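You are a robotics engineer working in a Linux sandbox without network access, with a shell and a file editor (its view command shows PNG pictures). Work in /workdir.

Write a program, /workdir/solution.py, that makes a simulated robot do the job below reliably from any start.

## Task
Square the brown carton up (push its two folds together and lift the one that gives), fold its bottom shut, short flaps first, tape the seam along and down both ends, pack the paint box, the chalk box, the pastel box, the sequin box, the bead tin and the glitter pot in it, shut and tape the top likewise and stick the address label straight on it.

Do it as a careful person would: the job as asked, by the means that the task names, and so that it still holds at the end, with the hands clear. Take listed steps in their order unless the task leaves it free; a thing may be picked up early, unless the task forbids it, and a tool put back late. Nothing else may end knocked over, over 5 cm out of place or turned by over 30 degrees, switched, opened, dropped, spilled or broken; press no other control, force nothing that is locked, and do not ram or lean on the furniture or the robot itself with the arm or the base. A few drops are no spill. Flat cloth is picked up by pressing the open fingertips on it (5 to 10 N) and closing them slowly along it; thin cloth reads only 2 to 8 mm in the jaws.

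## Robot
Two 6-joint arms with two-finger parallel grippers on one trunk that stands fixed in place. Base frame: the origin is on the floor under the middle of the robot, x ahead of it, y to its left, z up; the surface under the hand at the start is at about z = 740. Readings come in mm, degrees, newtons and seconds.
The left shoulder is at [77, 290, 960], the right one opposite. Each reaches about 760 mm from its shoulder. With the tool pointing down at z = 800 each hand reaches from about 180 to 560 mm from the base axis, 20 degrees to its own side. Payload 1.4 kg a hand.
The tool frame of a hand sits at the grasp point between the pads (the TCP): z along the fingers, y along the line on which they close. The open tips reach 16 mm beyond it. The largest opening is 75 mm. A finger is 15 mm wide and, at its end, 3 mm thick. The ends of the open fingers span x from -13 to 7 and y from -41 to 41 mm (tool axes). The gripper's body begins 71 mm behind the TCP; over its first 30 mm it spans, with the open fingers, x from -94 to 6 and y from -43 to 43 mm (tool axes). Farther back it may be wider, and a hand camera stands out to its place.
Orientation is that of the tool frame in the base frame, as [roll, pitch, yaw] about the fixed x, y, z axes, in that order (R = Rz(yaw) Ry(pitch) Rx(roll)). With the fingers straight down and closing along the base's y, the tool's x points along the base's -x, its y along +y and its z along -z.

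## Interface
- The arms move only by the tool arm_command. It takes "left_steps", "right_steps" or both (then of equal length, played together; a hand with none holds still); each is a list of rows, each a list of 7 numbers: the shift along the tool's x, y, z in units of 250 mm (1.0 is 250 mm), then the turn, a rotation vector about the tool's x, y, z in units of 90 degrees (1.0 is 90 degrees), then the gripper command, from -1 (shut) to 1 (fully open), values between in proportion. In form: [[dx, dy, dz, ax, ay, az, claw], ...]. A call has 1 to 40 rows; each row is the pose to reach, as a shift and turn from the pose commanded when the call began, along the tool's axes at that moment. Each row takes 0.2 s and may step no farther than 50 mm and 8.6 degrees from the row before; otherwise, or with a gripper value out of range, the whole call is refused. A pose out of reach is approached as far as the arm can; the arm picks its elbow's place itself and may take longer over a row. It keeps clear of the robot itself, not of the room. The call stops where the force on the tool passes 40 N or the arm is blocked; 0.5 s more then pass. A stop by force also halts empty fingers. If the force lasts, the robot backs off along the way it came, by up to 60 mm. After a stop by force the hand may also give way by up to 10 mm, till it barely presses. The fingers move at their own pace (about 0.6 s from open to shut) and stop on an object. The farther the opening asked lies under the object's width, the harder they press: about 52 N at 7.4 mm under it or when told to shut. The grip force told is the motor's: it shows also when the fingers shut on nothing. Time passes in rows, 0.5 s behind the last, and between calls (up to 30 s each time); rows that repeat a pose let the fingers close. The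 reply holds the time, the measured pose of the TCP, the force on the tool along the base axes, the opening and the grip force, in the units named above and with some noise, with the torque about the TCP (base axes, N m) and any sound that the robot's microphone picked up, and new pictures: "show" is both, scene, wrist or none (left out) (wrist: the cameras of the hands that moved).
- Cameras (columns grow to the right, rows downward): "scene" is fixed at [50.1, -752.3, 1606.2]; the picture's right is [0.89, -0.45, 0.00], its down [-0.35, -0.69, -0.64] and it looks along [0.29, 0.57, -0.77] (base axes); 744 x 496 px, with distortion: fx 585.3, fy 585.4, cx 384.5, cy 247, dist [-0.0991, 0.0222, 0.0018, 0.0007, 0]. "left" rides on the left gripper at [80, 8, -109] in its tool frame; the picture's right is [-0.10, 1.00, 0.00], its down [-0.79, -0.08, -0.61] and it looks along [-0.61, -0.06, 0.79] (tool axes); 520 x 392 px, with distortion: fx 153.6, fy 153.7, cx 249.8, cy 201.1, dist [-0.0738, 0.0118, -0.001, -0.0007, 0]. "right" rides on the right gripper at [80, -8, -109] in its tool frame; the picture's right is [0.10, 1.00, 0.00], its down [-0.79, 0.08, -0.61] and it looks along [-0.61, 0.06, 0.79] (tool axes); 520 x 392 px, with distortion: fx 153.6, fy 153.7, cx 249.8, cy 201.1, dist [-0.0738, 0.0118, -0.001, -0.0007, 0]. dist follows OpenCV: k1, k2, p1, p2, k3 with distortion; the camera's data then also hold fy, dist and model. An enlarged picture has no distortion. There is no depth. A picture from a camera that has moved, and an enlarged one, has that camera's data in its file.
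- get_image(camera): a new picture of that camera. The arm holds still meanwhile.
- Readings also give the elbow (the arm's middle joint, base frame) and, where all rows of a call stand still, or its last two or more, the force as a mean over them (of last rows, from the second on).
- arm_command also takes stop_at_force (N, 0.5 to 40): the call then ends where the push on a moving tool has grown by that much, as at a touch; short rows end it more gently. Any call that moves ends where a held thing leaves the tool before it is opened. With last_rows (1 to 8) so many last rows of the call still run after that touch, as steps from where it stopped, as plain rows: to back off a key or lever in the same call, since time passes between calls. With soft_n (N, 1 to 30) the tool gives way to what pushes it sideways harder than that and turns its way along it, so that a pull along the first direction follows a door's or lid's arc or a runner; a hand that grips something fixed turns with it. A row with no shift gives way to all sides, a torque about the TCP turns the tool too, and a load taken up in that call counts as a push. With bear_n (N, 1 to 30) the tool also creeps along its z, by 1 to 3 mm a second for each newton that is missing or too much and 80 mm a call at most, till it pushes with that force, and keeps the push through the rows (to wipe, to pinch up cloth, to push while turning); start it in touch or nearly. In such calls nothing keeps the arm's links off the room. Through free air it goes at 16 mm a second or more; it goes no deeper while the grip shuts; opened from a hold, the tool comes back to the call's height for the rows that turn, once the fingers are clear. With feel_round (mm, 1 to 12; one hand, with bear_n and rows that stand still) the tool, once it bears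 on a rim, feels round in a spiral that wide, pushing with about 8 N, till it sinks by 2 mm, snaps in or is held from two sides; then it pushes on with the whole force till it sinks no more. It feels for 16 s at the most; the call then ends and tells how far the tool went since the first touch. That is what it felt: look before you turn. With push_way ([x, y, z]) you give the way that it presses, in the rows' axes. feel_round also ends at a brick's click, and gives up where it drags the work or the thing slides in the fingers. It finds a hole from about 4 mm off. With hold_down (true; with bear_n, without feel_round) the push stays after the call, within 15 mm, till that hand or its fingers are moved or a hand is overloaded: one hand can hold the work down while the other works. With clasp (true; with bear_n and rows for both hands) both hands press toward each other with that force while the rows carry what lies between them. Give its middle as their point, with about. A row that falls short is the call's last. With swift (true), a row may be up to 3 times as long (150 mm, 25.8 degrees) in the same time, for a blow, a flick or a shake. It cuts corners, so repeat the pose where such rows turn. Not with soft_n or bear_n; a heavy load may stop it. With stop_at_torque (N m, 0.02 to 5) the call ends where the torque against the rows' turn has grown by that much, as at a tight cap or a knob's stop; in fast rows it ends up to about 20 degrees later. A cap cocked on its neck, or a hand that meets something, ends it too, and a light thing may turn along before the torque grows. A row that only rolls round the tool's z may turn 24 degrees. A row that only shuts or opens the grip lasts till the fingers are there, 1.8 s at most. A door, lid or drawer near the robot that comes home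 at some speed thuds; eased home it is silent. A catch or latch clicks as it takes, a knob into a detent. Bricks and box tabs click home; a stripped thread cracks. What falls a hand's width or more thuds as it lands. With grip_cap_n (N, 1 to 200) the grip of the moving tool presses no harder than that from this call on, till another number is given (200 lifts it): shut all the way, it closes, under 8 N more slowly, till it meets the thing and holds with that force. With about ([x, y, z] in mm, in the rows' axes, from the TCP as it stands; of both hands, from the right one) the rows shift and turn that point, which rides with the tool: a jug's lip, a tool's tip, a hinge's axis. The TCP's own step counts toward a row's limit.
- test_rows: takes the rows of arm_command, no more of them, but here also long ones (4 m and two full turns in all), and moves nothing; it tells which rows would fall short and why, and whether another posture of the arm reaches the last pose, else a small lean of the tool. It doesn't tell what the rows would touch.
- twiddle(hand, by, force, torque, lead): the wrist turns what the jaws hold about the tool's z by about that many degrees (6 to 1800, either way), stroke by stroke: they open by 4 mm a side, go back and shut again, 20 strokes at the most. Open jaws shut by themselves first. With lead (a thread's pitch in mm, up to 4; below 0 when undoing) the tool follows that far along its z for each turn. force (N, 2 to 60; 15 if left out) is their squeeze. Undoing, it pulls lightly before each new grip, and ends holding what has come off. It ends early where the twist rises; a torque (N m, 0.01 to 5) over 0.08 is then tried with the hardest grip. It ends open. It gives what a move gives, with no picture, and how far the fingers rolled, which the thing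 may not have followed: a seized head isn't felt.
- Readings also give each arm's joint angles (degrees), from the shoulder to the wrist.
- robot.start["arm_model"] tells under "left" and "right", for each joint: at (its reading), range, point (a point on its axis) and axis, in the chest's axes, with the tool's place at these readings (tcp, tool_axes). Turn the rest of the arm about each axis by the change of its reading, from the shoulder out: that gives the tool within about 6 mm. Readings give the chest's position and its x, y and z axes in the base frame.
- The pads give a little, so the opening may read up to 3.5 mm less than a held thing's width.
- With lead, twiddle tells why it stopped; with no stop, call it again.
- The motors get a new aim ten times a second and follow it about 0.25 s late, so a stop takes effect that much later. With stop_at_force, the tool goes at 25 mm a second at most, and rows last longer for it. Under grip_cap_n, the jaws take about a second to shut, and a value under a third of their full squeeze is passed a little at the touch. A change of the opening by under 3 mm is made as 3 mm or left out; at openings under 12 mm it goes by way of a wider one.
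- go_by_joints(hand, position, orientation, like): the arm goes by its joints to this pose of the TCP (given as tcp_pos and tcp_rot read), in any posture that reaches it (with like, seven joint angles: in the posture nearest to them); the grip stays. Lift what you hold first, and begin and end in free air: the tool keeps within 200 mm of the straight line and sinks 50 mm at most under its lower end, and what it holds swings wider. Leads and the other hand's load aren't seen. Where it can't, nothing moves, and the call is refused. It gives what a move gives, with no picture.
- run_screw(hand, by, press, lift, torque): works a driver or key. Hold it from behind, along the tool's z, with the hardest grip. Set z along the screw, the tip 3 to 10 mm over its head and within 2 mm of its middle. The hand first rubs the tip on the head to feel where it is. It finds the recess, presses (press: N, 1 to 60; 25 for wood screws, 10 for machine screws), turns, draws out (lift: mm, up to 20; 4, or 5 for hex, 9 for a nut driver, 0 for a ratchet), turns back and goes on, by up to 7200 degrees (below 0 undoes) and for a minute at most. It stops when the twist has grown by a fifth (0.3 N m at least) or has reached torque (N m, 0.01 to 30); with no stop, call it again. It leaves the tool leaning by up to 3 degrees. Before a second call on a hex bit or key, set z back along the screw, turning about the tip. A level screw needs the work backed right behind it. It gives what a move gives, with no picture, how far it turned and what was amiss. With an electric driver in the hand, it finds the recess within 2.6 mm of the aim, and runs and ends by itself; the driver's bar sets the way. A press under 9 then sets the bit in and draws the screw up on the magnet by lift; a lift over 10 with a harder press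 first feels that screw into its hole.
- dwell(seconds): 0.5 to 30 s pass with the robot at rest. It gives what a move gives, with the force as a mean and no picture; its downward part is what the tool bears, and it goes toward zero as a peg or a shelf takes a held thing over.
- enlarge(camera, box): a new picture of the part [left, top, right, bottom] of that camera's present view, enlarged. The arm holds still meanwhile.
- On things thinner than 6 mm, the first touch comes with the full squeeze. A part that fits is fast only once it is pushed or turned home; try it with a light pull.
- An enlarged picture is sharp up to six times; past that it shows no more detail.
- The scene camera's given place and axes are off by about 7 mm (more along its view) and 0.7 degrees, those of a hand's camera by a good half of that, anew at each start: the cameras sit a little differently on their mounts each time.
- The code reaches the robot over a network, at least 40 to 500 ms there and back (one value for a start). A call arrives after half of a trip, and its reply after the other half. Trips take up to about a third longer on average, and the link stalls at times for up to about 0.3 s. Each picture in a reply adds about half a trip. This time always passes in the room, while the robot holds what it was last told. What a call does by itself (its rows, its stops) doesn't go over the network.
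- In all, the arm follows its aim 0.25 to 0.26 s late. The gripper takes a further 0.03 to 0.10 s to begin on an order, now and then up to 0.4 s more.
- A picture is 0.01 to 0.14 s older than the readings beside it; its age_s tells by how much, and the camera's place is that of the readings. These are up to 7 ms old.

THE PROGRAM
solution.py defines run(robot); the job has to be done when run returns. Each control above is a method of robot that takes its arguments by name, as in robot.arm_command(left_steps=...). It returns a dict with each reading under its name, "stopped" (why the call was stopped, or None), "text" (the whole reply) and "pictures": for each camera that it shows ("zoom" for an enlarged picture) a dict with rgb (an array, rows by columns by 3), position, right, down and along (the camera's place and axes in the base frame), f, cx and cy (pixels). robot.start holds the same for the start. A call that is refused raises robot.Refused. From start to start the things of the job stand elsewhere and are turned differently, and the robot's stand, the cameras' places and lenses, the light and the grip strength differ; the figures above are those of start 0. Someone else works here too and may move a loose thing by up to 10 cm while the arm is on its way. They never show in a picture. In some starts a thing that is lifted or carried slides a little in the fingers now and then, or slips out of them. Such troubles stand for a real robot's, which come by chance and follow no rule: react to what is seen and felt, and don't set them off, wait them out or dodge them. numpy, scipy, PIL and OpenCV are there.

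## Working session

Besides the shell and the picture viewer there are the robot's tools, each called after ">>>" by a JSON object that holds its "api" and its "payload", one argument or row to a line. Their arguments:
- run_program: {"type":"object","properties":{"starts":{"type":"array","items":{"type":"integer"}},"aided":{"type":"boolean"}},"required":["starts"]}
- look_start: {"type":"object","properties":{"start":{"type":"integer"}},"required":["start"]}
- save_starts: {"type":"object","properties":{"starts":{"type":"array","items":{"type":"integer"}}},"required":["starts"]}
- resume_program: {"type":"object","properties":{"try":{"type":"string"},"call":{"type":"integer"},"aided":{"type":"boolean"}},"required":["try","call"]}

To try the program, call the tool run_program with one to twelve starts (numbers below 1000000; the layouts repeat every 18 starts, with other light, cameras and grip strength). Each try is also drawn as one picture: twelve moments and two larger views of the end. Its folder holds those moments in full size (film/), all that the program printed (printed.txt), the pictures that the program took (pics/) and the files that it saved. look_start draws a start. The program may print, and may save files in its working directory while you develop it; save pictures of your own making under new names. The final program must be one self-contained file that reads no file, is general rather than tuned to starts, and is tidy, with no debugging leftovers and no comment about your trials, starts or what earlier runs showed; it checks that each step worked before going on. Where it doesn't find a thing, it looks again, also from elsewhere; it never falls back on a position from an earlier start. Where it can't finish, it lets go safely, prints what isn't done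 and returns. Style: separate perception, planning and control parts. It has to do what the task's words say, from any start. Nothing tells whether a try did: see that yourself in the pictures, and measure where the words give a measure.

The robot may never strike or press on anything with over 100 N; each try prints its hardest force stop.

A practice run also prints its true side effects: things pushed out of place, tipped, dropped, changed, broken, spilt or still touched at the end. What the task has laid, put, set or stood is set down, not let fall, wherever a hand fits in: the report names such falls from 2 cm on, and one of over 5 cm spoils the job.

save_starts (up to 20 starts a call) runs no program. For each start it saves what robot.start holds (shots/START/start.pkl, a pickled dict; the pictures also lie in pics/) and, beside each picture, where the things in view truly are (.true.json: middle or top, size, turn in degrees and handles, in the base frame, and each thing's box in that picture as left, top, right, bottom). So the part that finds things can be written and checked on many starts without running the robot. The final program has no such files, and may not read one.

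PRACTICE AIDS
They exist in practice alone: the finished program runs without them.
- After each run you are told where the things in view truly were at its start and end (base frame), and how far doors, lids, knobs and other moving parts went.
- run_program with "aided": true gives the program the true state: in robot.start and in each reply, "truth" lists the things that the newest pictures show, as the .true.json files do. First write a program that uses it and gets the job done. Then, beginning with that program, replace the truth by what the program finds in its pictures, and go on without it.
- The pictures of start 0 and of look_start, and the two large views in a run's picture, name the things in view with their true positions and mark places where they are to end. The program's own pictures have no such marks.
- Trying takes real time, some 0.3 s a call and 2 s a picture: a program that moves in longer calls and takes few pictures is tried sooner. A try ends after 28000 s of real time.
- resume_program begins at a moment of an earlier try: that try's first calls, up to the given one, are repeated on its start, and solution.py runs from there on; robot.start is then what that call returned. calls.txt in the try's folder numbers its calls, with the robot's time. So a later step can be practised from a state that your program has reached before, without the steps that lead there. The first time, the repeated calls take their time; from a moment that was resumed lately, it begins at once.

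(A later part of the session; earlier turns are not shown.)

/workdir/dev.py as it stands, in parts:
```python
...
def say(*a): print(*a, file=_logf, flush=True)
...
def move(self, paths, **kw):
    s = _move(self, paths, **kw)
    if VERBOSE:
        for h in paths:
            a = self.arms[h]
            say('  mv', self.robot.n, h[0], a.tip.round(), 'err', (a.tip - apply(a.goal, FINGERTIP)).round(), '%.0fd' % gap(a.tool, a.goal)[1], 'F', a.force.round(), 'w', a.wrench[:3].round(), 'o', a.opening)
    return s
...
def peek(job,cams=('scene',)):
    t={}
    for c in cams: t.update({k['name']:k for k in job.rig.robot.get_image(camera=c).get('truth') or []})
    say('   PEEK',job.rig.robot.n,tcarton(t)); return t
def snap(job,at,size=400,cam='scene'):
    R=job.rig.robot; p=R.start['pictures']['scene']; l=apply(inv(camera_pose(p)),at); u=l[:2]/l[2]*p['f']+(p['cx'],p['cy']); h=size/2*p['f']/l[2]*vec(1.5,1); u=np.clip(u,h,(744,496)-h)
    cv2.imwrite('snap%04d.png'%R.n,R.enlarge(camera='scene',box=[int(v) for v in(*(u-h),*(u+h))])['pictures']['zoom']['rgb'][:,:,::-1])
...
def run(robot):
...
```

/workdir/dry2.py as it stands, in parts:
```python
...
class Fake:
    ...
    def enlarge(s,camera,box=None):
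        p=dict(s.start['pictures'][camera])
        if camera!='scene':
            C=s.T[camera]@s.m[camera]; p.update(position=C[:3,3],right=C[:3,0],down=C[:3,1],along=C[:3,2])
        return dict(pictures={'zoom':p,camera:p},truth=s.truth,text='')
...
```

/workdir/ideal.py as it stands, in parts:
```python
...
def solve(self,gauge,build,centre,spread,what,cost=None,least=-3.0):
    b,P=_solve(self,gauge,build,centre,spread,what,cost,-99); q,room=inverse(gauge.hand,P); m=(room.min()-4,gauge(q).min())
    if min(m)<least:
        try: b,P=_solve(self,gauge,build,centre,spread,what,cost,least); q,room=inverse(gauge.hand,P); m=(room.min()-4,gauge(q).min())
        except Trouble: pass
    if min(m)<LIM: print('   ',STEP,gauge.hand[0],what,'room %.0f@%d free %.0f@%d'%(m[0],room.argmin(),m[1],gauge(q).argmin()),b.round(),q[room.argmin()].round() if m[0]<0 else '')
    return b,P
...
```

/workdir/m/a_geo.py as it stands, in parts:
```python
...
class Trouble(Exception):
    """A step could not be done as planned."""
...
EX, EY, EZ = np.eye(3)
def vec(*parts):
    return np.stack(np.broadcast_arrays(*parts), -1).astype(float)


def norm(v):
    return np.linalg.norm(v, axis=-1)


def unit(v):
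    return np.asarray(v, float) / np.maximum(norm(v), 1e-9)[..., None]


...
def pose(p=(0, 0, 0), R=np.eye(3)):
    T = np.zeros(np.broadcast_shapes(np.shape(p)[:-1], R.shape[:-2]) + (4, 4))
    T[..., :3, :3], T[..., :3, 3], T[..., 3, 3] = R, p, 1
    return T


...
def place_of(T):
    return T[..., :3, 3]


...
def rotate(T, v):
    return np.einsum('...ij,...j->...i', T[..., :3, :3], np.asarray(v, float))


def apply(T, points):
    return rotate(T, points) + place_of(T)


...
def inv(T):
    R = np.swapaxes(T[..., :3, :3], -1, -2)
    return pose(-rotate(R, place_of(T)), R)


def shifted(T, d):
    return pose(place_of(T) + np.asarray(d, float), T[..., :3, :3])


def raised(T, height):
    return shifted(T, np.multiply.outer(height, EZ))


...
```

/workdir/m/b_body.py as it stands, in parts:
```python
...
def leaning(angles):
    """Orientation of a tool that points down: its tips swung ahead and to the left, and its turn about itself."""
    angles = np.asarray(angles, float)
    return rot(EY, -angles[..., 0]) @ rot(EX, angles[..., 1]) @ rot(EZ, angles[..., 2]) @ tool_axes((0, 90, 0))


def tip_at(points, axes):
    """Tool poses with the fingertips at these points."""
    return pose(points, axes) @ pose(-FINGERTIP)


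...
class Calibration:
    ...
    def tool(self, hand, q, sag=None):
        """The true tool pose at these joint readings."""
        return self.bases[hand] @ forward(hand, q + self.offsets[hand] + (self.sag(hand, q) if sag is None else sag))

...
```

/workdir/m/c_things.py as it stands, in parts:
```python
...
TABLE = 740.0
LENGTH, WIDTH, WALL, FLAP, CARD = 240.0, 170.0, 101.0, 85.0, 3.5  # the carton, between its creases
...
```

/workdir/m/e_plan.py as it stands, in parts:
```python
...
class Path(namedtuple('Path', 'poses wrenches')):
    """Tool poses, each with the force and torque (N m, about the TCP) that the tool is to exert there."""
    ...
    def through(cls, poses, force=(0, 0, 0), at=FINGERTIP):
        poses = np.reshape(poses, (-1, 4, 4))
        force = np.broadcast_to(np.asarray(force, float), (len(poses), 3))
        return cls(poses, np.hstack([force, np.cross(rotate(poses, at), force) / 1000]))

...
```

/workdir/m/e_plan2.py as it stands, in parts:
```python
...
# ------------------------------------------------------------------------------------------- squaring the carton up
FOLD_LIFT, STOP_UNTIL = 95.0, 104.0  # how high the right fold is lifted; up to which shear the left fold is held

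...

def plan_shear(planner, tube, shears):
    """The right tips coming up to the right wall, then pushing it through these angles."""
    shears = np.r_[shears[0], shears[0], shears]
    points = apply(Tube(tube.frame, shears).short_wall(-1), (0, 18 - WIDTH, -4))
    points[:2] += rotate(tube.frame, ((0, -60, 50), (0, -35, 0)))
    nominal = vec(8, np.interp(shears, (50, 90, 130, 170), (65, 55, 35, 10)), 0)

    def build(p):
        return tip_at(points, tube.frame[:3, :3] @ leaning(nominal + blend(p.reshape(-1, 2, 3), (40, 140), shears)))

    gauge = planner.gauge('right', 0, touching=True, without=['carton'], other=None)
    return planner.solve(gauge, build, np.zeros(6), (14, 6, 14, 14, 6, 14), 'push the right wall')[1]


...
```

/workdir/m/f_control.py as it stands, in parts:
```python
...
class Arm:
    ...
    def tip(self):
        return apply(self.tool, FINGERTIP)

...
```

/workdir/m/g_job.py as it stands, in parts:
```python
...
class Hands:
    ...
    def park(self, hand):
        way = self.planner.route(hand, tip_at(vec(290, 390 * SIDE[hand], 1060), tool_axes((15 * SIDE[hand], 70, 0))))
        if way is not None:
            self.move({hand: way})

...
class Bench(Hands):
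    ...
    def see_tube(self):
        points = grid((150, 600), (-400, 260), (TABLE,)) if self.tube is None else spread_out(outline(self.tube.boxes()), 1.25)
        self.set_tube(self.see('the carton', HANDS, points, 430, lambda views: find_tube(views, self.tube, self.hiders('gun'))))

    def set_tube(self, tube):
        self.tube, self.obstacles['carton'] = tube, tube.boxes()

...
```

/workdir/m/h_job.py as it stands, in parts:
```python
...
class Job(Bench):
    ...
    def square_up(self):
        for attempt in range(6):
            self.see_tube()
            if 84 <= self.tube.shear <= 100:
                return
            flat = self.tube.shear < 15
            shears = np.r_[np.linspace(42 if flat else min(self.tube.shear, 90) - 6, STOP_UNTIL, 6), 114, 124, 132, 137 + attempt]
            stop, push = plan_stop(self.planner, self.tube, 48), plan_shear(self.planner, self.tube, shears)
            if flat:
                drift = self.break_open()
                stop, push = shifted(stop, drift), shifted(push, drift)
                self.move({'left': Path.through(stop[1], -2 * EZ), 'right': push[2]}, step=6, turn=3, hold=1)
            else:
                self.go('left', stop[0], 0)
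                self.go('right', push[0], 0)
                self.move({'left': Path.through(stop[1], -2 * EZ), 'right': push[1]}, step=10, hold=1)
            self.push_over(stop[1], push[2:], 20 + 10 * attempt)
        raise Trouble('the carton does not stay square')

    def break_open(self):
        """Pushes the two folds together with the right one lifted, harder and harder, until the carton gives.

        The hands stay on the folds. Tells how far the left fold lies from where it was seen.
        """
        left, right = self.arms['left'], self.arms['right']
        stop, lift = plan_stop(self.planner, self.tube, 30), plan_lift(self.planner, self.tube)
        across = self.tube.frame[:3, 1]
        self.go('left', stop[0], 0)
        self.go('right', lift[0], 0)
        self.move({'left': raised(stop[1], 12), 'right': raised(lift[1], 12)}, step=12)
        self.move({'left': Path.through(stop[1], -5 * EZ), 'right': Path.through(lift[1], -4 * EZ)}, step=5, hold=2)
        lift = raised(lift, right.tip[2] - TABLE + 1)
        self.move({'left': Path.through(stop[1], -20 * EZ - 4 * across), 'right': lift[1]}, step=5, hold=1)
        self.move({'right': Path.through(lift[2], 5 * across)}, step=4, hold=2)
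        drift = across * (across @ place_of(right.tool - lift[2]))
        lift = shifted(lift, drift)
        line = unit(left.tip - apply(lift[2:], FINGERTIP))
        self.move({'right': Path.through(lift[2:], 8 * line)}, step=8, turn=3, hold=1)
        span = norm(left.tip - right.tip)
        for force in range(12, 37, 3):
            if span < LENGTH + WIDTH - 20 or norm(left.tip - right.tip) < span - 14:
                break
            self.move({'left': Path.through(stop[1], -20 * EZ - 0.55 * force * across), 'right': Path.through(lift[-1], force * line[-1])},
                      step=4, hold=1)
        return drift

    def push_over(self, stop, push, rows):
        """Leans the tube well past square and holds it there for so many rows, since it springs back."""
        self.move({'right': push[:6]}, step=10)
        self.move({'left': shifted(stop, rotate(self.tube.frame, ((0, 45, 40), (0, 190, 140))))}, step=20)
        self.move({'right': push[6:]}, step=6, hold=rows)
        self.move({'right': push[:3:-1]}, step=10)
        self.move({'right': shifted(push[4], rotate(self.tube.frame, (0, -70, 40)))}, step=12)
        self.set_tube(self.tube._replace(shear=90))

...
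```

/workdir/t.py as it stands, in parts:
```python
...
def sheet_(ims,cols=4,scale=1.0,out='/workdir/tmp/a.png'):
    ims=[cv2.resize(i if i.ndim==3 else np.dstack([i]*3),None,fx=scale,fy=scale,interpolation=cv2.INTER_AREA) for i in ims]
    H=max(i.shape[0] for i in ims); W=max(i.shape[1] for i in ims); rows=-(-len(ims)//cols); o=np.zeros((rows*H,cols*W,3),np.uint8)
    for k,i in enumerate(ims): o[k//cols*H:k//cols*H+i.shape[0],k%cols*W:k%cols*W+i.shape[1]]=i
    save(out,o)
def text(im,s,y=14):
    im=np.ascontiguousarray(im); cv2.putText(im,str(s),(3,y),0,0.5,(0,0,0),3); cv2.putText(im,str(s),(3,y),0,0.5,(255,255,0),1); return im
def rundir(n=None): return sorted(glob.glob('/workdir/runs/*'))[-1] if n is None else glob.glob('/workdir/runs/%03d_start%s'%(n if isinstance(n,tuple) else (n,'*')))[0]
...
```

```bash
cd /workdir && cat > L <<'E'
#!/bin/bash
# ./L [pattern-to-start] : dev.txt of the last run(s)
cd /workdir; d=$(ls -d runs/* | tail -1); [ -n "$RUN" ] && d=$(ls -d runs/$RUN*|head -1); echo $d
if [ -n "$1" ]; then sed -n "/$1/,\$p" $d/dev.txt; else cat $d/dev.txt; fi | sed 's/\. / /g; s/\.\]/]/g; s/  */ /g; s/\[ /[/g' | cut -c1-${W:-170} | head -${N:-70}
E
chmod +x L; ./L "mv 69"
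```

```text
runs/050_start4
 mv 69 r [348 -301 839] err [-1 15 7] 4d F [-1 1 0] w [3 7 -2] o 0.0
 mv 70 l [477 58 733] err [-7 4 -7] 2d F [-0 7 19] w [-2 -6 -20] o 0.0
 mv 70 r [347 -295 842] err [-2 21 9] 5d F [0 -1 1] w [4 11 -3] o 0.0
 mv 71 l [476 57 734] err [-8 3 -6] 2d F [1 7 19] w [-3 -8 -20] o 0.0
 mv 71 r [347 -290 844] err [-1 26 12] 7d F [0 -1 0] w [5 14 -4] o 0.0
 mv 72 l [476 56 734] err [-8 2 -6] 2d F [3 10 19] w [-3 -9 -20] o 0.0
 mv 72 r [346 -285 847] err [-3 31 15] 8d F [-1 2 2] w [6 17 -4] o 0.0
 mv 73 l [482 62 738] err [-5 -1 -2] 1d F [-2 -1 1] w [0 0 -2] o 0.0
 mv 73 r [363 -275 840] err [-1 -0 -1] 1d F [1 -1 -0] w [0 0 0] o 0.0
 mv 74 r [414 -136 891] err [-1 -1 1] 0d F [-3 -0 0] w [0 0 0] o 0.0
 mv 75 l [566 243 827] err [13 1 -53] 10d F [-7 -2 0] w [0 0 0] o 0.0
 mv 76 r [440 -65 850] err [-1 -1 2] 1d F [-2 -1 0] w [0 0 0] o 0.0
 mv 77 r [404 -165 892] err [0 1 -2] 0d F [2 -0 1] w [0 0 0] o 0.0
 mv 78 r [379 -231 932] err [-1 1 -2] 1d F [-2 1 -1] w [0 0 0] o 0.0
 mv 79 l [320 42 1064] err [0 -0 -1] 0d F [1 -1 1] w [0 0 0] o 0.0
 mv 81 r [313 -152 1067] err [-0 1 -2] 0d F [-2 -3 -4] w [0 0 0] o 0.0
 fit [444 -61 -21 -3] 0.93 0.48
 mv 83 l [347 85 1089] err [0 -0 -0] 0d F [3 -4 5] w [0 0 0] o 0.0
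 mv 85 r [304 -168 1115] err [1 -0 -0] 0d F [-2 -2 -4] w [0 0 0] o 0.0
 fit [444 -57 -19 -8] 0.88 0.91
 SEE 86 tube [443.6 -56.5 -19.4] 8 | front [444.0, -56.0, 742.0] yaw -110.0 tilt 0 mid [415 -135.5 747 ] yaw -20.5 bb:0 bt:0 fb:0 lb:0 lw:2 rb:-0 rt:-0
 mv 87 l [493 85 811] err [-0 1 1] 0d F [-0 0 0] w [0 0 0] o 0.0
 mv 88 r [337 -359 801] err [-0 -0 1] 0d F [4 -3 -1] w [0 0 0] o 0.0
 mv 89 l [486 62 755] err [1 2 3] 0d F [-7 2 2] w [0 0 0] o 0.0
 mv 89 r [342 -345 753] err [-0 -1 1] 0d F [0 -0 1] w [0 0 0] o 0.0
 mv 90 l [479 66 737] err [-5 6 -3] 2d F [-4 2 6] w [0 0 -5] o 0.0
 mv 90 r [340 -348 736] err [-3 -5 -4] 2d F [-1 1 5] w [0 0 -4] o 0.0
 mv 91 l [477 66 733] err [-7 5 -7] 2d F [-1 4 19] w [-1 -4 -20] o 0.0
 mv 91 r [341 -344 737] err [-1 -1 -0] 0d F [0 -1 -1] w [0 0 0] o 0.0
 mv 92 r [346 -320 743] err [-1 11 6] 3d F [-1 -3 -0] w [2 5 0] o 0.0
 mv 93 r [351 -296 838] err [-3 16 5] 4d F [0 0 -1] w [2 7 -2] o 0.0
 mv 94 l [477 65 734] err [-8 4 -6] 2d F [2 6 18] w [-2 -6 -20] o 0.0
 mv 94 r [351 -290 842] err [-2 22 10] 5d F [-2 4 2] w [4 11 -3] o 0.0
 mv 95 l [477 64 734] err [-8 3 -6] 2d F [3 8 19] w [-3 -8 -20] o 0.0
 mv 95 r [351 -284 844] err [-3 28 12] 7d F [-2 3 2] w [5 14 -4] o 0.0
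 mv 96 l [476 62 734] err [-9 2 -6] 2d F [4 9 19] w [-3 -9 -20] o 0.0
 mv 96 r [350 -278 846] err [-4 34 14] 8d F [-0 0 -0] w [5 17 -4] o 0.0
 mv 97 l [482 69 738] err [-6 -0 -2] 1d F [-1 1 1] w [0 0 -2] o 0.0
 mv 97 r [367 -270 840] err [-1 0 -1] 1d F [-3 3 2] w [0 0 0] o 0.0
 mv 98 r [418 -131 891] err [-0 -1 1] 1d F [-4 -1 -1] w [0 0 0] o 0.0
 mv 99 l [567 248 830] err [16 -1 -50] 11d F [2 0 -2] w [0 0 0] o 0.0
 mv 101 r [444 -56 848] err [1 0 2] 1d F [-1 -1 0] w [0 0 0] o 0.0
 mv 102 r [407 -160 892] err [-0 1 -2] 0d F [-3 0 -0] w [0 0 0] o 0.0
 mv 103 r [383 -227 931] err [-1 -1 -3] 0d F [-0 1 -1] w [0 0 0] o 0.0
 mv 104 l [331 60 1070] err [1 1 -2] 1d F [2 -2 3] w [0 0 0] o 0.0
 mv 106 r [314 -130 1060] err [-0 2 -3] 0d F [-2 -3 -5] w [0 0 0] o 0.0
 fit [447 -55 -20 -3] 0.93 0.50
 mv 108 l [351 92 1098] err [-0 1 0] 1d F [-1 0 -2] w [0 0 0] o 0.0
 mv 110 r [307 -176 1108] err [1 0 0] 0d F [1 1 2] w [0 0 0] o 0.0
 fit [449 -54 -20 -10] 0.92 0.86
 SEE 111 tube [449.2 -53.5 -19.6] 10 | front [448.0, -51.0, 742.0] yaw -110.0 tilt 0 mid [419.5 -131 747 ] yaw -19.7 bb:0 bt:0 fb:0 lb:0 lw:2 rb:-0 rt:-0
 mv 112 l [499 87 812] err [-0 0 2] 0d F [-1 -0 1] w [0 0 0] o 0.0
 mv 113 r [342 -354 800] err [0 1 -0] 0d F [0 -2 -1] w [0 0 0] o 0.0
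 mv 114 l [493 63 756] err [2 -1 4] 1d F [7 -2 -1] w [0 0 0] o 0.0
 mv 114 r [347 -341 753] err [0 -1 1] 0d F [-3 2 3] w [0 0 0] o 0.0
 mv 115 l [486 69 737] err [-5 5 -3] 2d F [-2 1 6] w [0 0 -5] o 0.0
 mv 115 r [344 -343 736] err [-3 -4 -4] 2d F [0 -1 4] w [0 0 -4] o 0.0
 mv 116 l [484 68 733] err [-7 5 -7] 2d F [2 4 18] w [-1 -4 -20] o 0.0
 mv 116 r [347 -340 737] err [-0 -0 0] 0d F [-1 -0 1] w [0 0 0] o 0.0
 mv 117 r [351 -317 743] err [-0 10 6] 3d F [0 -4 -0] w [2 5 0] o 0.0
 mv 118 r [356 -292 836] err [-2 17 4] 3d F [-0 -0 -1] w [2 7 -2] o 0.0
 mv 119 l [483 67 734] err [-8 4 -6] 2d F [3 6 19] w [-2 -6 -20] o 0.0
 mv 119 r [357 -287 840] err [-2 21 8] 5d F [0 0 1] w [4 11 -3] o 0.0
 mv 120 l [483 66 734] err [-8 3 -6] 2d F [5 8 19] w [-3 -8 -20] o 0.0
 mv 120 r [356 -282 843] err [-3 27 11] 6d F [-1 -0 0] w [5 14 -4] o 0.0
 mv 121 l [482 65 734] err [-9 2 -6] 2d F [3 8 19] w [-3 -9 -20] o 0.0
 mv 121 r [355 -277 846] err [-3 31 14] 7d F [0 0 1] w [6 17 -4] o 0.0
 mv 122 l [482 65 734] err [-9 1 -6] 2d F [-1 11 20] w [-4 -11 -20] o 0.0
 mv 122 r [354 -271 848] err [-5 37 16] 9d F [-0 -2 0] w [6 19 -5] o 0.0
 mv 123 l [488 72 738] err [-6 -0 -2] 2d F [-7 -0 2] w [0 0 -2] o 0.0
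```

```bash
cd /workdir && ls runs/049_start4 | grep -v "^v0\|^v1\|^v2"; grep -h "on the way" -o -E "brown carton (right|left) wall turns[^;]*" runs/049_start*/*.txt | head; cat exp/e4.py exp/e5.py | cut -c1-220
```

```text
calls.txt
dev.txt
film
film.png
log.pkl
pics
printed.txt
solution.py
states.pkl
def experiment(robot):
    rig=Rig(robot)
    C=pose((441,-61,740),rot(EZ,-110+90))   # x: tube axis to the top flaps, y: to the left
    a,u=C[:3,0],C[:3,1]
    def hand(h,y,z,tilt,x=0):
        s=SIDE[h]; R=aim(-EZ*np.cos(np.radians(tilt))-s*u*np.sin(np.radians(tilt))+a*(0.45 if s>0 else 0.1),-a)
        return pose(apply(C,(x,y,z))-R[:,2]*16,R)
    tip=lambda h:apply(inv(C)@rig.read[h],(0,0,16))
    rig.jump('left',hand('left',150,120,35)); rig.jump('right',hand('right',-315,120,35))
    rig.move(left=hand('left',140,20,35),right=hand('right',-310,25,35),claw=-1)
    rig.move(left=(hand('left',135,0,35),-EZ*3),right=(hand('right',-305,0,35),-EZ*2),step=8,hold=1)
    rig.move(left=(hand('left',124,0,35),-EZ*3-u*3),right=(hand('right',-294,3,35),u*3),step=5,hold=1)
    say(tip('left'),tip('right'))
    yl=tip('left')[1]; yr=tip('right')[1]
    rig.move(left=(hand('left',yl,0,35),-EZ*3-u*6),right=(hand('right',yr+2,40,35),u*6+EZ*1),step=8,hold=1)
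    tell(rig)
    for F in [15,20,25,30,34,37]:
        d=unit(u*410-EZ*38)
        rig.move(left=(hand('left',yl,0,35),-EZ*3-d*F),right=(hand('right',yr+2,40,35),d*F+EZ*1),step=8,hold=2)
        say(F,tip('left'),tip('right')); t=tell(rig)
        if t['brown carton back wall']['now']<174 or rig.reply['stopped']: break
    rig.look('scene',at=apply(C,(0,-80,60)),size=700); rig.look('left'); rig.look('right')
    for th in [20,30,45,60,75,90,105,115]:
        t=np.radians(th); r=168; F=min(F,F*0.2/np.sin(t)+2)
        p=vec(0,-120-r*np.cos(t),r*np.sin(t)); d=C[:3,:3]@unit(vec(0,120,0)-p)
        rig.move(left=(hand('left',yl,0,35),-EZ*3-u*F),right=(hand('right',p[1]+yl-124-2,p[2]-5,35+th*0.2),d*F),step=8,hold=2)
        tell(rig)
        if th in(45,115): rig.look('scene',at=apply(C,(0,-80,60)),size=700)
    rig.move(right=shifted(rig.aimed['right'],-u*90+EZ*30),left=rig.aimed['left'],step=10)
    tell(rig)
    rig.move(right=shifted(rig.aimed['right'],-u*90+EZ*30),left=shifted(rig.aimed['left'],u*30+EZ*100),step=10)
    tell(rig);rig.look('scene',at=apply(C,(0,-80,60)),size=700)
def experiment(robot):
    rig=Rig(robot)
    C=pose((398,-90,740),rot(EZ,-105+90))   # x: tube axis to the top flaps, y: to the left
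    a,u=C[:3,0],C[:3,1]
    def hand(h,y,z,tilt,x=0):
        s=SIDE[h]; R=aim(-EZ*np.cos(np.radians(tilt))-s*u*np.sin(np.radians(tilt))+a*(0.45 if s>0 else 0.1),-a)
        return pose(apply(C,(x,y,z))-R[:,2]*16,R)
    def wall(th,r=155,off=4):
        t=np.radians(th); return hand('right',-120-r*np.cos(t)-off*np.sin(t),r*np.sin(t)-off*np.cos(t),np.interp(th,[50,90,130,170],[65,55,35,10]))
    for top in [140,152,165]:
        rig.move(left=hand('left',140,40,55),right=shifted(wall(45),(0,0,40)))
        rig.move(left=hand('left',124,4,55),right=wall(45),step=10)
        rig.move(right=[wall(t) for t in range(50,126,5)],step=10); tell(rig)
        rig.move(left=hand('left',200,10,55),right=wall(130),step=10);rig.move(left=hand('left',330,130,30))
        rig.move(right=[wall(t) for t in range(130,top+1,2)],step=10,hold=3); tell(rig)
        if top==152: rig.look('scene',at=apply(C,(0,0,60)),size=700)
        rig.move(right=[wall(t) for t in range(top,44,-5)],step=10); t=tell(rig)
        robot.dwell(seconds=10); t=tell(rig)
        c=t.get('brown carton')
        if c: C=pose((*c['centre'][:2],740),rot(EZ,c['yaw']+90)); a,u=C[:3,0],C[:3,1]
    rig.move(right=shifted(rig.aimed['right'],(0,-50,100)))
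    robot.dwell(seconds=30); tell(rig);rig.look('scene',at=apply(C,(0,0,60)),size=700)grep: brown carton (right|left) wall turns[^;]*: No such file or directory
```

View /workdir/runs/050_start4/film.png

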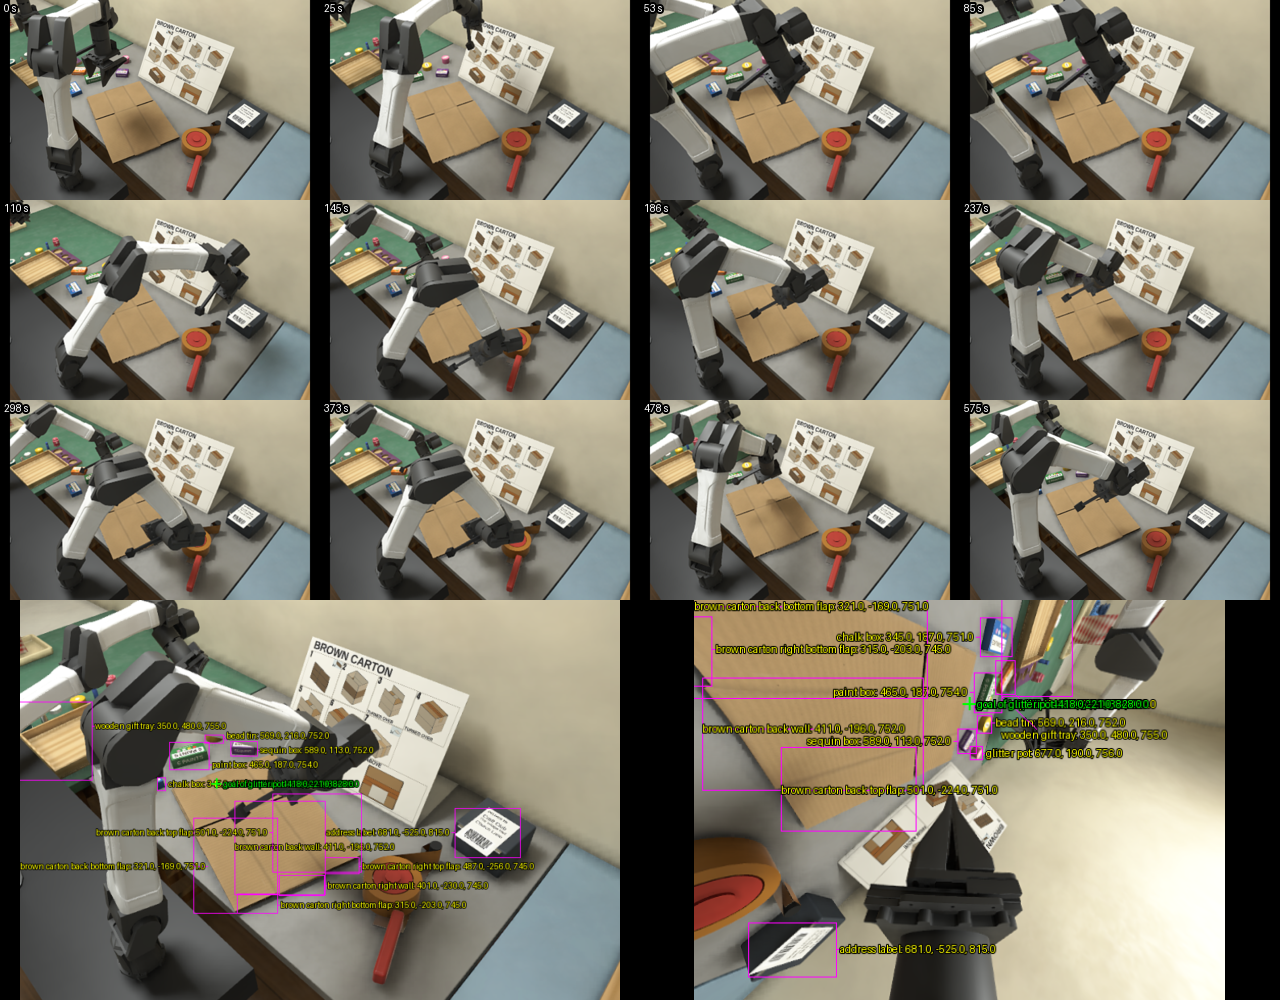

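```bash
cd /workdir
python3 - <<'P'
p='m/e_plan2.py'; s=open(p).read()
a=s.index("FOLD_LIFT, STOP_UNTIL"); b=s.index("def plan_shear")
s=s[:a]+'''FOLD_LIFT, STOP_UNTIL = 85.0, 104.0  # how high the right fold is lifted; up to which shear the left fold is held
FOLD_SEAT = vec(-44, 31, -71)  # the corner between the upper finger and the gripper's body, which catches the fold


def plan_stop(planner, tube, lean):
    """The left tips over the table next to the left fold, on it, and out of the leaning tube's way."""
    points = vec(0, LENGTH / 2 + 4, 0) + vec(0, (25, 0, 40), (70, 0, 50))
    gauge = planner.gauge('left', 0, touching=True, other=None)
    return planner.solve(gauge, lambda p: tube.frame @ tip_at(points, leaning(p[:, None])), (12, -lean, 0), (14, 6, 14), 'hold the left fold')[1]


def plan_lift(planner, tube):
    """The right tips over the table, on it, and under the right fold; then lifting that until it lies in their seat."""
    fold = LENGTH / 2 - LENGTH - WIDTH
    points = vec(-20, fold + vec(-30, -14, 8, 14), (60, 0, 0, 25))
    seat = vec(0, LENGTH / 2 - np.sqrt((LENGTH + WIDTH) ** 2 - FOLD_LIFT ** 2), FOLD_LIFT)

    def build(p):
        under = tip_at(points, leaning(p[:, None, :3] + np.outer((0, 0, 0, 10), EY)))
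        seated = pose(seat, leaning(p[:, None, 3:])) @ pose(-FOLD_SEAT - np.outer((35, 0), EZ))
        return tube.frame @ np.concatenate([under, seated], 1)

    gauge = planner.gauge('right', 0, touching=True, without=['carton'], other=None)
    return planner.solve(gauge, build, (5, 40, 0, 0, 72, 0), (14, 7, 14, 6, 4, 6), 'lift the right fold')[1]


'''+s[b:]
open(p,'w').write(s)
p='m/h_job.py'; s=open(p).read()
a=s.index("        self.move({'left': Path.through(stop[1], -20 * EZ - 4 * across)"); b=s.index("    def push_over")
s=s[:a]+'''        self.move({'left': Path.through(stop[1], -20 * EZ - 2 * across), 'right': lift[1]}, step=5, hold=1)
        self.move({'right': lift[2:]}, step=7, turn=3)
        line = unit(left.tip - apply(lift[-1], FOLD_SEAT))
        for force in range(8, 37, 3):
            self.move({'left': Path.through(stop[1], -20 * EZ - 0.55 * force * across), 'right': Path.through(lift[-1], force * line, FOLD_SEAT)},
                      step=4, hold=1)
            say(force, norm(left.tip - apply(right.tool, FOLD_SEAT)).round(1)); peek(self)
            if force == 8: snap(self, right.tip, 250)
            if norm(left.tip - apply(right.tool, FOLD_SEAT)) < LENGTH + WIDTH - 14:
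                break
        snap(self, right.tip, 450)
        return across * (across @ place_of(left.tool - stop[1]))

'''+s[b:]
s=s.replace("""        lift = raised(lift, right.tip[2] - TABLE + 1)
""","""        lift[1:3] = raised(lift[1:3], right.tip[2] - TABLE + 1)
""")
s=s.replace("self.push_over(stop[1], push[2:], 20 + 10 * attempt)","self.push_over(stop[2], push[2:], 20 + 10 * attempt)")
s=s.replace("""        self.move({'left': shifted(stop, rotate(self.tube.frame, ((0, 45, 40), (0, 190, 140))))}, step=20)
""","""        self.move({'left': stop}, step=15)
        self.set_tube(self.tube._replace(shear=STOP_UNTIL))
        self.park('left')
""")
s=s.replace("for attempt in range(6):\n            self.see_tube()","for attempt in range(2):\n            self.see_tube()")
open(p,'w').write(s)
P
cat > show <<'E'
#!/bin/bash
# montage of the last run's snaps
cd /workdir; ./py - "$@" <<'P'
from t import *
import sys
d=rundir() if not os.environ.get('RUN') else glob.glob('/workdir/runs/'+os.environ['RUN']+'*')[0]
fs=sorted(glob.glob(d+'/snap*.png')); a=sys.argv[1:]
fs=fs[int(a[2]):int(a[3])] if len(a)>2 else fs
sheet_([text(cv2.imread(f)[:,:,::-1],f[-8:-4]) for f in fs],int(a[0]) if a else 3,float(a[1]) if len(a)>1 else 0.5); print(len(fs))
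P
E
cat py; R=49.4:2 U=4 VB=1 ./mk
```

```text
#!/bin/bash
cd /workdir; OMP_NUM_THREADS=1 OPENBLAS_NUM_THREADS=1 PYTHONPATH=/workdir:$PYTHONPATH exec python3 "$@"
resume 049_start4 58
20:56:37
```

>>> {"api": "resume_program", "payload": {
  "try": "049_start4",
  "call": 58,
  "aided": true
}}

```text
start 4: the program ran to its end; ended at 152 s after 12 calls; force stops 0; side effects: order carton is still touched; order carton right is still touched; picture: runs/051_start4/film.png
truly, at the start (base frame, mm): brown carton middle [441.0, -61.0, 742.0], turned -110.0 degrees; paint box middle [465.0, 187.0, 754.0], turned 158.0 degrees; brown carton inside top [400.0, -45.0, 828.0], turned -110.0 degrees; chalk box middle [345.0, 187.0, 751.0], turned -102.0 degrees; pastel box middle [447.0, 299.0, 750.0], turned -51.0 degrees; sequin box middle [589.0, 113.0, 752.0], turned 129.0 degrees; bead tin middle [569.0, 216.0, 752.0], turned -116.0 degrees; glitter pot middle [677.0, 190.0, 756.0], turned 167.0 degrees; address label middle [681.0, -525.0, 815.0], turned -95.0 degrees; wooden gift tray middle [350.0, 480.0, 755.0], turned -90.0 degrees; round tape measure middle [394.0, 658.0, 752.0], turned 90.0 degrees; brown carton back bottom flap middle [294.0, -187.0, 752.0], turned to 0.0 degrees (shut 90.0, open 0.0); ribbon roll middle [220.0, 658.0, 753.0], turned 90.0 degrees; needle case middle [451.0, 658.0, 763.0], turned 90.0 degrees; brown carton right bottom flap middle [285.0, -221.0, 745.0], turned to -0.0 degrees (shut 90.0, open 0.0); brown carton back wall middle [382.0, -220.0, 752.0], turned to 178.0 degrees (shut 90.0, open 0.0)
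truly, at the end (base frame, mm): brown carton middle [448.0, -26.0, 758.0], turned -115.0 degrees; paint box middle [465.0, 187.0, 754.0], turned 158.0 degrees; brown carton inside top [413.0, 3.0, 844.0], turned -115.0 degrees; chalk box middle [345.0, 187.0, 751.0], turned -102.0 degrees; pastel box middle [447.0, 299.0, 750.0], turned -51.0 degrees; sequin box middle [589.0, 113.0, 752.0], turned 129.0 degrees; bead tin middle [569.0, 216.0, 752.0], turned -116.0 degrees; glitter pot middle [677.0, 190.0, 756.0], turned 167.0 degrees; address label middle [681.0, -525.0, 815.0], turned -95.0 degrees; brown carton right wall middle [364.0, -210.0, 789.0], turned to 2.1 degrees (shut 90.0, open 0.0); brown carton left wall middle [463.0, 7.0, 760.0], turned to 2.1 degrees (shut 90.0, open 0.0); brown carton right bottom flap middle [282.0, -172.0, 789.0], turned to -0.1 degrees (shut 90.0, open 0.0); brown carton back wall middle [379.0, -177.0, 791.0], turned to 177.9 degrees (shut 90.0, open 0.0); brown carton back bottom flap middle [293.0, -138.0, 791.0], turned to 0.1 degrees (shut 90.0, open 0.0); brown carton left bottom flap middle [382.0, 44.0, 760.0], turned to 0.0 degrees (shut 90.0, open 0.0); brown carton right top flap middle [445.0, -248.0, 789.0], turned to -0.0 degrees (shut 90.0, open 0.0)
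truly, parts that move: brown carton back bottom flap turns from 90 (shut) to 0 (open) degrees: 0 at the start, 0 to 0.1 on the way, 0.1 at the end; brown carton right bottom flap turns from 90 (shut) to 0 (open) degrees: -0 at the start, -0.1 to -0 on the way, -0.1 at the end; brown carton back wall turns from 90 (shut) to 0 (open) degrees: 178 at the start, 177.9 to 178 on the way, 177.9 at the end; brown carton right top flap turns from 90 (shut) to 0 (open) degrees: -0 at the start, -0 to -0 on the way, -0 at the end; brown carton back top flap turns from 90 (shut) to 0 (open) degrees: 0 at the start, 0 to 0 on the way, 0 at the end; brown carton right wall turns from 90 (shut) to 0 (open) degrees: 2 at the start, 2 to 2.1 on the way, 2.1 at the end; brown carton left bottom flap turns from 90 (shut) to 0 (open) degrees: 0 at the start, 0 to 0 on the way, 0 at the end; brown carton front bottom flap turns from 90 (shut) to 0 (open) degrees: 0 at the start, 0 to 0 on the way, 0 at the end
EXC ^^^
  File "solution.py", line 2109, in snap
    R=job.rig.robot; p=R.start['pictures']['scene']; l=apply(inv(camera_pose(p)),at); u=l[:2]/l[2]*p['f']+(p['cx'],p['cy']); h=size/2*p['f']/l[2]*vec(1.5,1); u=np.clip(u,h,(744,496)-h)
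                       ~~~~~~~~~~~~~~~~~~~^^^^^^^^^
KeyError: 'scene'
```

```bash
cd /workdir && N=45 ./L "mv 66"; ./show 2 0.7
```

```text
runs/051_start4
 mv 66 l [480 59 737] err [-4 5 -3] 2d F [-2 1 5] w [0 0 -5] o 0.0
 mv 66 r [316 -345 737] err [-3 -3 -3] 2d F [-1 0 3] w [0 0 -4] o 0.0
 mv 67 l [478 59 733] err [-6 6 -7] 2d F [-0 2 18] w [-1 -2 -20] o 0.0
 mv 67 r [317 -342 738] err [-1 -1 -0] 0d F [0 -0 1] w [0 0 0] o 0.0
 ! 68 arm_command the right forearm leant on something, up to 6 N
 mv 68 r [330 -249 759] err [1 -5 -9] 4d F [1 -2 0] w [0 0 0] o 0.0
 mv 69 l [489 82 734] err [5 29 -6] 6d F [0 10 21] w [-2 -4 -20] o 0.0
 mv 69 r [322 -239 762] err [-6 5 -6] 2d F [-2 1 2] w [3 7 -2] o 0.0
8 437.0
 PEEK 70 mid [413.5 -101.5 774.5] yaw -24.5 bb:0 bt:0 lb:0 lt:0 lw:2 rb:-0
Traceback (most recent call last):
 File "solution.py", line 2139, in run
 steps[k][1]()
 ~~~~~~~~~~~^^
 File "solution.py", line 1725, in square_up
 drift = self.break_open()
 File "solution.py", line 1755, in break_open
 if force == 8: snap(self, right.tip, 250)
 ~~~~^^^^^^^^^^^^^^^^^^^^^^
 File "solution.py", line 2109, in snap
 R=job.rig.robot; p=R.start['pictures']['scene']; l=apply(inv(camera_pose(p)),at); u=l[:2]/l[2]*p['f']+(p['cx'],p['cy']); h=size/2*p['f']/l[2]*vec(1.5,1); u=np.clip(u,h,(
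 ~~~~~~~~~~~~~~~~~~~^^^^^^^^^
KeyError: 'scene'

== end call 70 t 152 real 26 views 2Traceback (most recent call last):
  File "<stdin>", line 6, in <module>
  File "/workdir/t.py", line 8, in sheet_
    H=max(i.shape[0] for i in ims); W=max(i.shape[1] for i in ims); rows=-(-len(ims)//cols); o=np.zeros((rows*H,cols*W,3),np.uint8)
ValueError: max() iterable argument is empty
```

View /workdir/runs/051_start4/film.png

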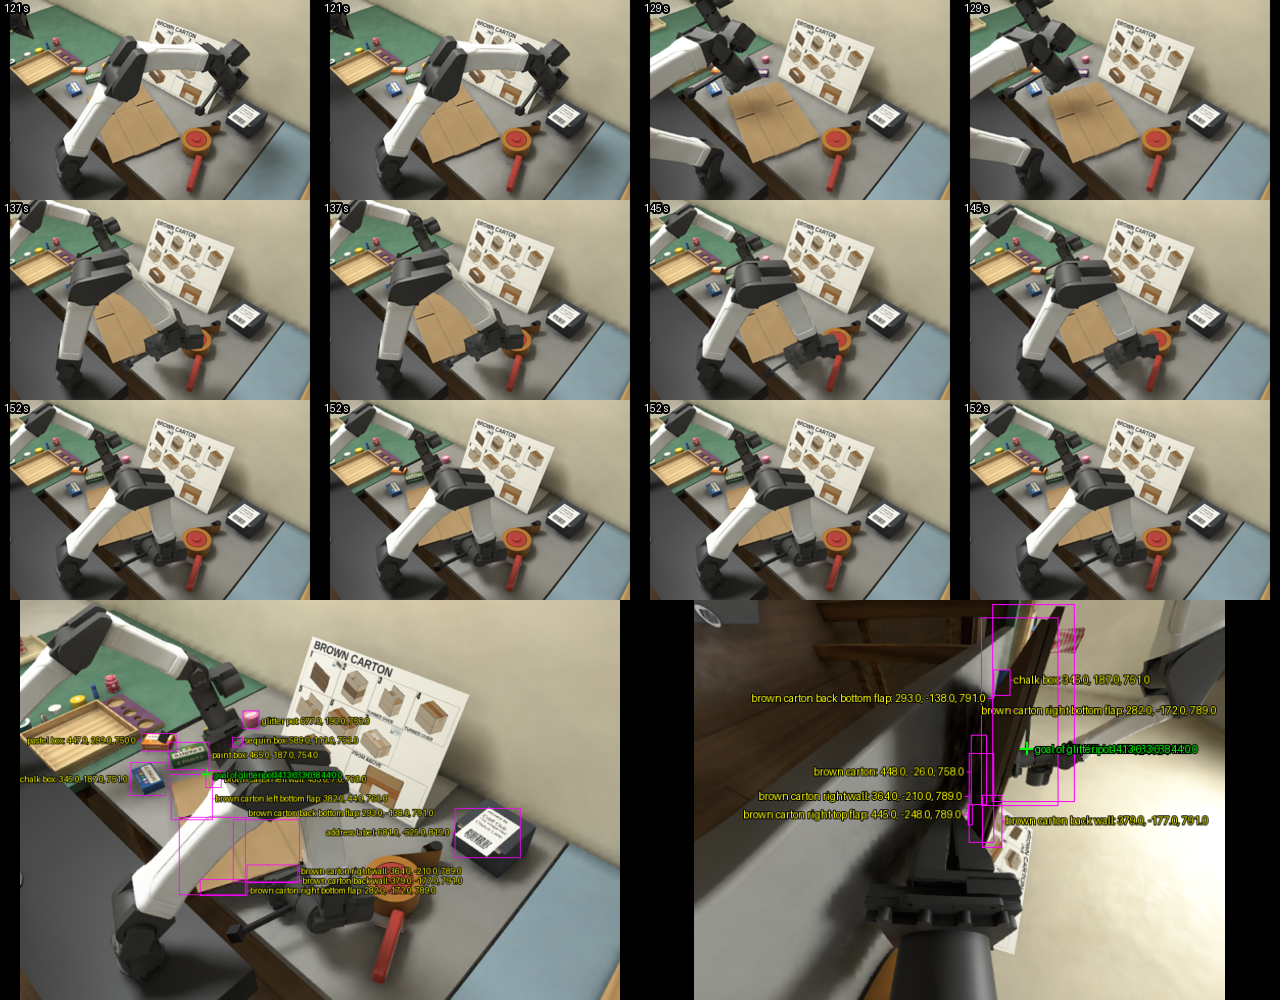

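```bash
cd /workdir && sed -i "s/p=R.start\['pictures'\]\['scene'\]; l=/p=R.start['pictures'].get('scene') or R.get_image(camera='scene')['pictures']['scene']; l=/" dev.py && cat > exp/x1.py <<'E'
def experiment(job):
    R=job.rig.robot
    cv2.imwrite('snap0001.png',R.enlarge(camera='right',box=[150,110,350,260])['pictures']['zoom']['rgb'][:,:,::-1])
    snap(job,job.arms['right'].tip,260)
    a=job.arms['right']; say(a.tool.round(2),a.q)
    t=peek(job,('scene','right')); k=t['brown carton right wall']; say(k)
E
R=51:e U=0 VB=1 ./mk exp/x1.py
```

```text
resume 051_start4 70
20:57:58
```

>>> {"api": "resume_program", "payload": {
  "try": "051_start4",
  "call": 70,
  "aided": true
}}

```text
start 4: the program ran to its end; ended at 153 s after 4 calls; force stops 0; side effects: order carton is still touched; order carton right is still touched; picture: runs/052_start4/film.png
truly, at the start (base frame, mm): brown carton middle [441.0, -61.0, 742.0], turned -110.0 degrees; paint box middle [465.0, 187.0, 754.0], turned 158.0 degrees; brown carton inside top [400.0, -45.0, 828.0], turned -110.0 degrees; chalk box middle [345.0, 187.0, 751.0], turned -102.0 degrees; pastel box middle [447.0, 299.0, 750.0], turned -51.0 degrees; sequin box middle [589.0, 113.0, 752.0], turned 129.0 degrees; bead tin middle [569.0, 216.0, 752.0], turned -116.0 degrees; glitter pot middle [677.0, 190.0, 756.0], turned 167.0 degrees; address label middle [681.0, -525.0, 815.0], turned -95.0 degrees; wooden gift tray middle [350.0, 480.0, 755.0], turned -90.0 degrees; round tape measure middle [394.0, 658.0, 752.0], turned 90.0 degrees; brown carton back bottom flap middle [294.0, -187.0, 752.0], turned to 0.0 degrees (shut 90.0, open 0.0); ribbon roll middle [220.0, 658.0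, 753.0], turned 90.0 degrees; needle case middle [451.0, 658.0, 763.0], turned 90.0 degrees; brown carton right bottom flap middle [285.0, -221.0, 745.0], turned to -0.0 degrees (shut 90.0, open 0.0); brown carton back wall middle [382.0, -220.0, 752.0], turned to 178.0 degrees (shut 90.0, open 0.0)
truly, at the end (base frame, mm): brown carton middle [448.0, -26.0, 758.0], turned -115.0 degrees; paint box middle [465.0, 187.0, 754.0], turned 158.0 degrees; brown carton inside top [413.0, 3.0, 844.0], turned -115.0 degrees; chalk box middle [345.0, 187.0, 751.0], turned -102.0 degrees; pastel box middle [447.0, 299.0, 750.0], turned -51.0 degrees; sequin box middle [589.0, 113.0, 752.0], turned 129.0 degrees; bead tin middle [569.0, 216.0, 752.0], turned -116.0 degrees; glitter pot middle [677.0, 190.0, 756.0], turned 167.0 degrees; address label middle [681.0, -525.0, 815.0], turned -95.0 degrees; brown carton right wall middle [364.0, -210.0, 789.0], turned to 2.1 degrees (shut 90.0, open 0.0); brown carton left wall middle [463.0, 7.0, 760.0], turned to 2.1 degrees (shut 90.0, open 0.0); brown carton right bottom flap middle [282.0, -172.0, 789.0], turned to -0.1 degrees (shut 90.0, open 0.0); brown carton back wall middle [379.0, -177.0, 791.0], turned to 177.9 degrees (shut 90.0, open 0.0); brown carton back bottom flap middle [293.0, -138.0, 791.0], turned to 0.1 degrees (shut 90.0, open 0.0); brown carton left bottom flap middle [382.0, 44.0, 760.0], turned to 0.0 degrees (shut 90.0, open 0.0); brown carton right top flap middle [445.0, -248.0, 789.0], turned to -0.0 degrees (shut 90.0, open 0.0)
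truly, parts that move: brown carton back bottom flap turns from 90 (shut) to 0 (open) degrees: 0 at the start, 0 to 0.1 on the way, 0.1 at the end; brown carton right bottom flap turns from 90 (shut) to 0 (open) degrees: -0 at the start, -0.1 to -0 on the way, -0.1 at the end; brown carton back wall turns from 90 (shut) to 0 (open) degrees: 178 at the start, 177.9 to 178 on the way, 177.9 at the end; brown carton right top flap turns from 90 (shut) to 0 (open) degrees: -0 at the start, -0 to -0 on the way, -0 at the end; brown carton back top flap turns from 90 (shut) to 0 (open) degrees: 0 at the start, 0 to 0 on the way, 0 at the end; brown carton right wall turns from 90 (shut) to 0 (open) degrees: 2 at the start, 2 to 2.1 on the way, 2.1 at the end; brown carton left bottom flap turns from 90 (shut) to 0 (open) degrees: 0 at the start, 0 to 0 on the way, 0 at the end; brown carton front bottom flap turns from 90 (shut) to 0 (open) degrees: 0 at the start, 0 to 0 on the way, 0 at the end
```

```bash
cd /workdir && W=400 ./L; ./show 2 1
```

```text
runs/052_start4
[[-0.9 0.1 0.3 317.7]
 [0.3 0.3 0.9 -253.1]
 [0 0.9 -0.3 767.3]
 [0 0 0 1 ]] [-25.5 47.8 127.3 22.5 22.4 -17.9]
 PEEK 74 front [448.0, -26.0, 758.0] yaw -115.0 tilt 8 mid [413.5 -101.5 774.5] yaw -24.5 bb:0 lb:0 lt:0 lw:2 rb:-0 rt:-0
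{'name': 'brown carton right wall', 'centre': [364.0, -210.0, 789.0], 'moves': 'turns', 'axis': [-0.91, 0.42, 0.0], 'pivot': [399.0, -134.0, 776.0], 'now': 2.1, 'shut_open': [90.0, 0.0]}
== end call 74 t 152 real 3 views 0
2
```

View /workdir/tmp/a.png

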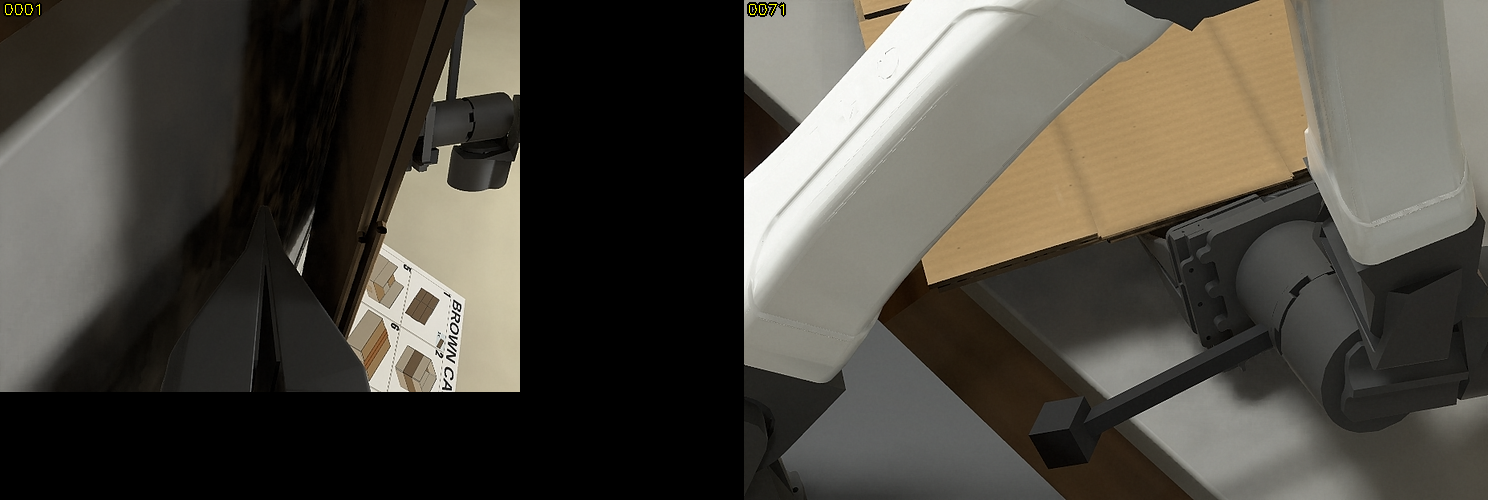

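```bash
cd /workdir && python3 - <<'P'
p='m/e_plan2.py'; s=open(p).read()
a=s.index("FOLD_LIFT, STOP_UNTIL"); b=s.index("def plan_stop")
s=s[:a]+'''FOLD_LIFT, STOP_UNTIL = 40.0, 104.0  # how high the right fold is lifted; up to which shear the left fold is held


'''+s[b:]
a=s.index("def plan_lift"); b=s.index("def plan_shear")
s=s[:a]+'''def plan_lift(planner, tube):
    """The right tips over the table, on it, at the right fold, and then lifting it."""
    points = vec(0, -LENGTH / 2 - WIDTH + vec(-30, -14, 0, 2), (60, 0, 0, FOLD_LIFT))
    gauge = planner.gauge('right', 0, touching=True, other=None)
    return planner.solve(gauge, lambda p: tube.frame @ tip_at(points, leaning(p[:, None])), (5, 32, 0), (14, 4, 8), 'lift the right fold')[1]


'''+s[b:]
open(p,'w').write(s)
p='m/h_job.py'; s=open(p).read()
a=s.index("        lift[1:3] = raised("); b=s.index("    def push_over")
s=s[:a]+'''        lift = raised(lift, right.tip[2] - TABLE + 2)
        self.move({'left': Path.through(stop[1], -20 * EZ - 2 * across), 'right': lift[1]}, step=5, hold=1)
        self.move({'right': Path.through(lift[2], 4 * across)}, step=4, hold=2); folds(self)
        lift = shifted(lift, across * (across @ place_of(right.tool - lift[2])))
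        self.move({'right': Path.through(lift[3], 6 * across + EZ / 2)}, step=6, hold=2); folds(self)
        line, span = unit(left.tip - right.tip), norm(left.tip - right.tip)
        for force in range(12, 39, 3):
            self.move({'left': Path.through(stop[1], -20 * EZ - max(force - 8, 0.5 * force) * across),
                       'right': Path.through(lift[3], force * line)}, step=4, hold=3); folds(self)
            if norm(left.tip - right.tip) < span - 25:
                break
        snap(self, right.tip, 450)
        raise Trouble('x')

'''+s[b:]
open(p,'w').write(s)
open('dev.py','a').write('''def folds(job):
    t={}
    for c in ('right','left'): t.update({k['name']:k for k in job.rig.robot.get_image(camera=c).get('truth') or []})
    o=[]
    for h,n in (('right','brown carton right wall'),('left','brown carton left wall')):
        k=t.get(n)
        if k: p=vec(*k['pivot']); p=2*vec(*k['centre'])-p if h=='right' else p; o.append('%s %s s=%.1f'%(h[0],apply(inv(job.arms[h].tool),p).round(),k['now']))
    say('    FOLDS',*o)
''')
P
R=49.4:2 U=4 VB=1 ./mk
```

```text
resume 049_start4 58
21:00:16
```

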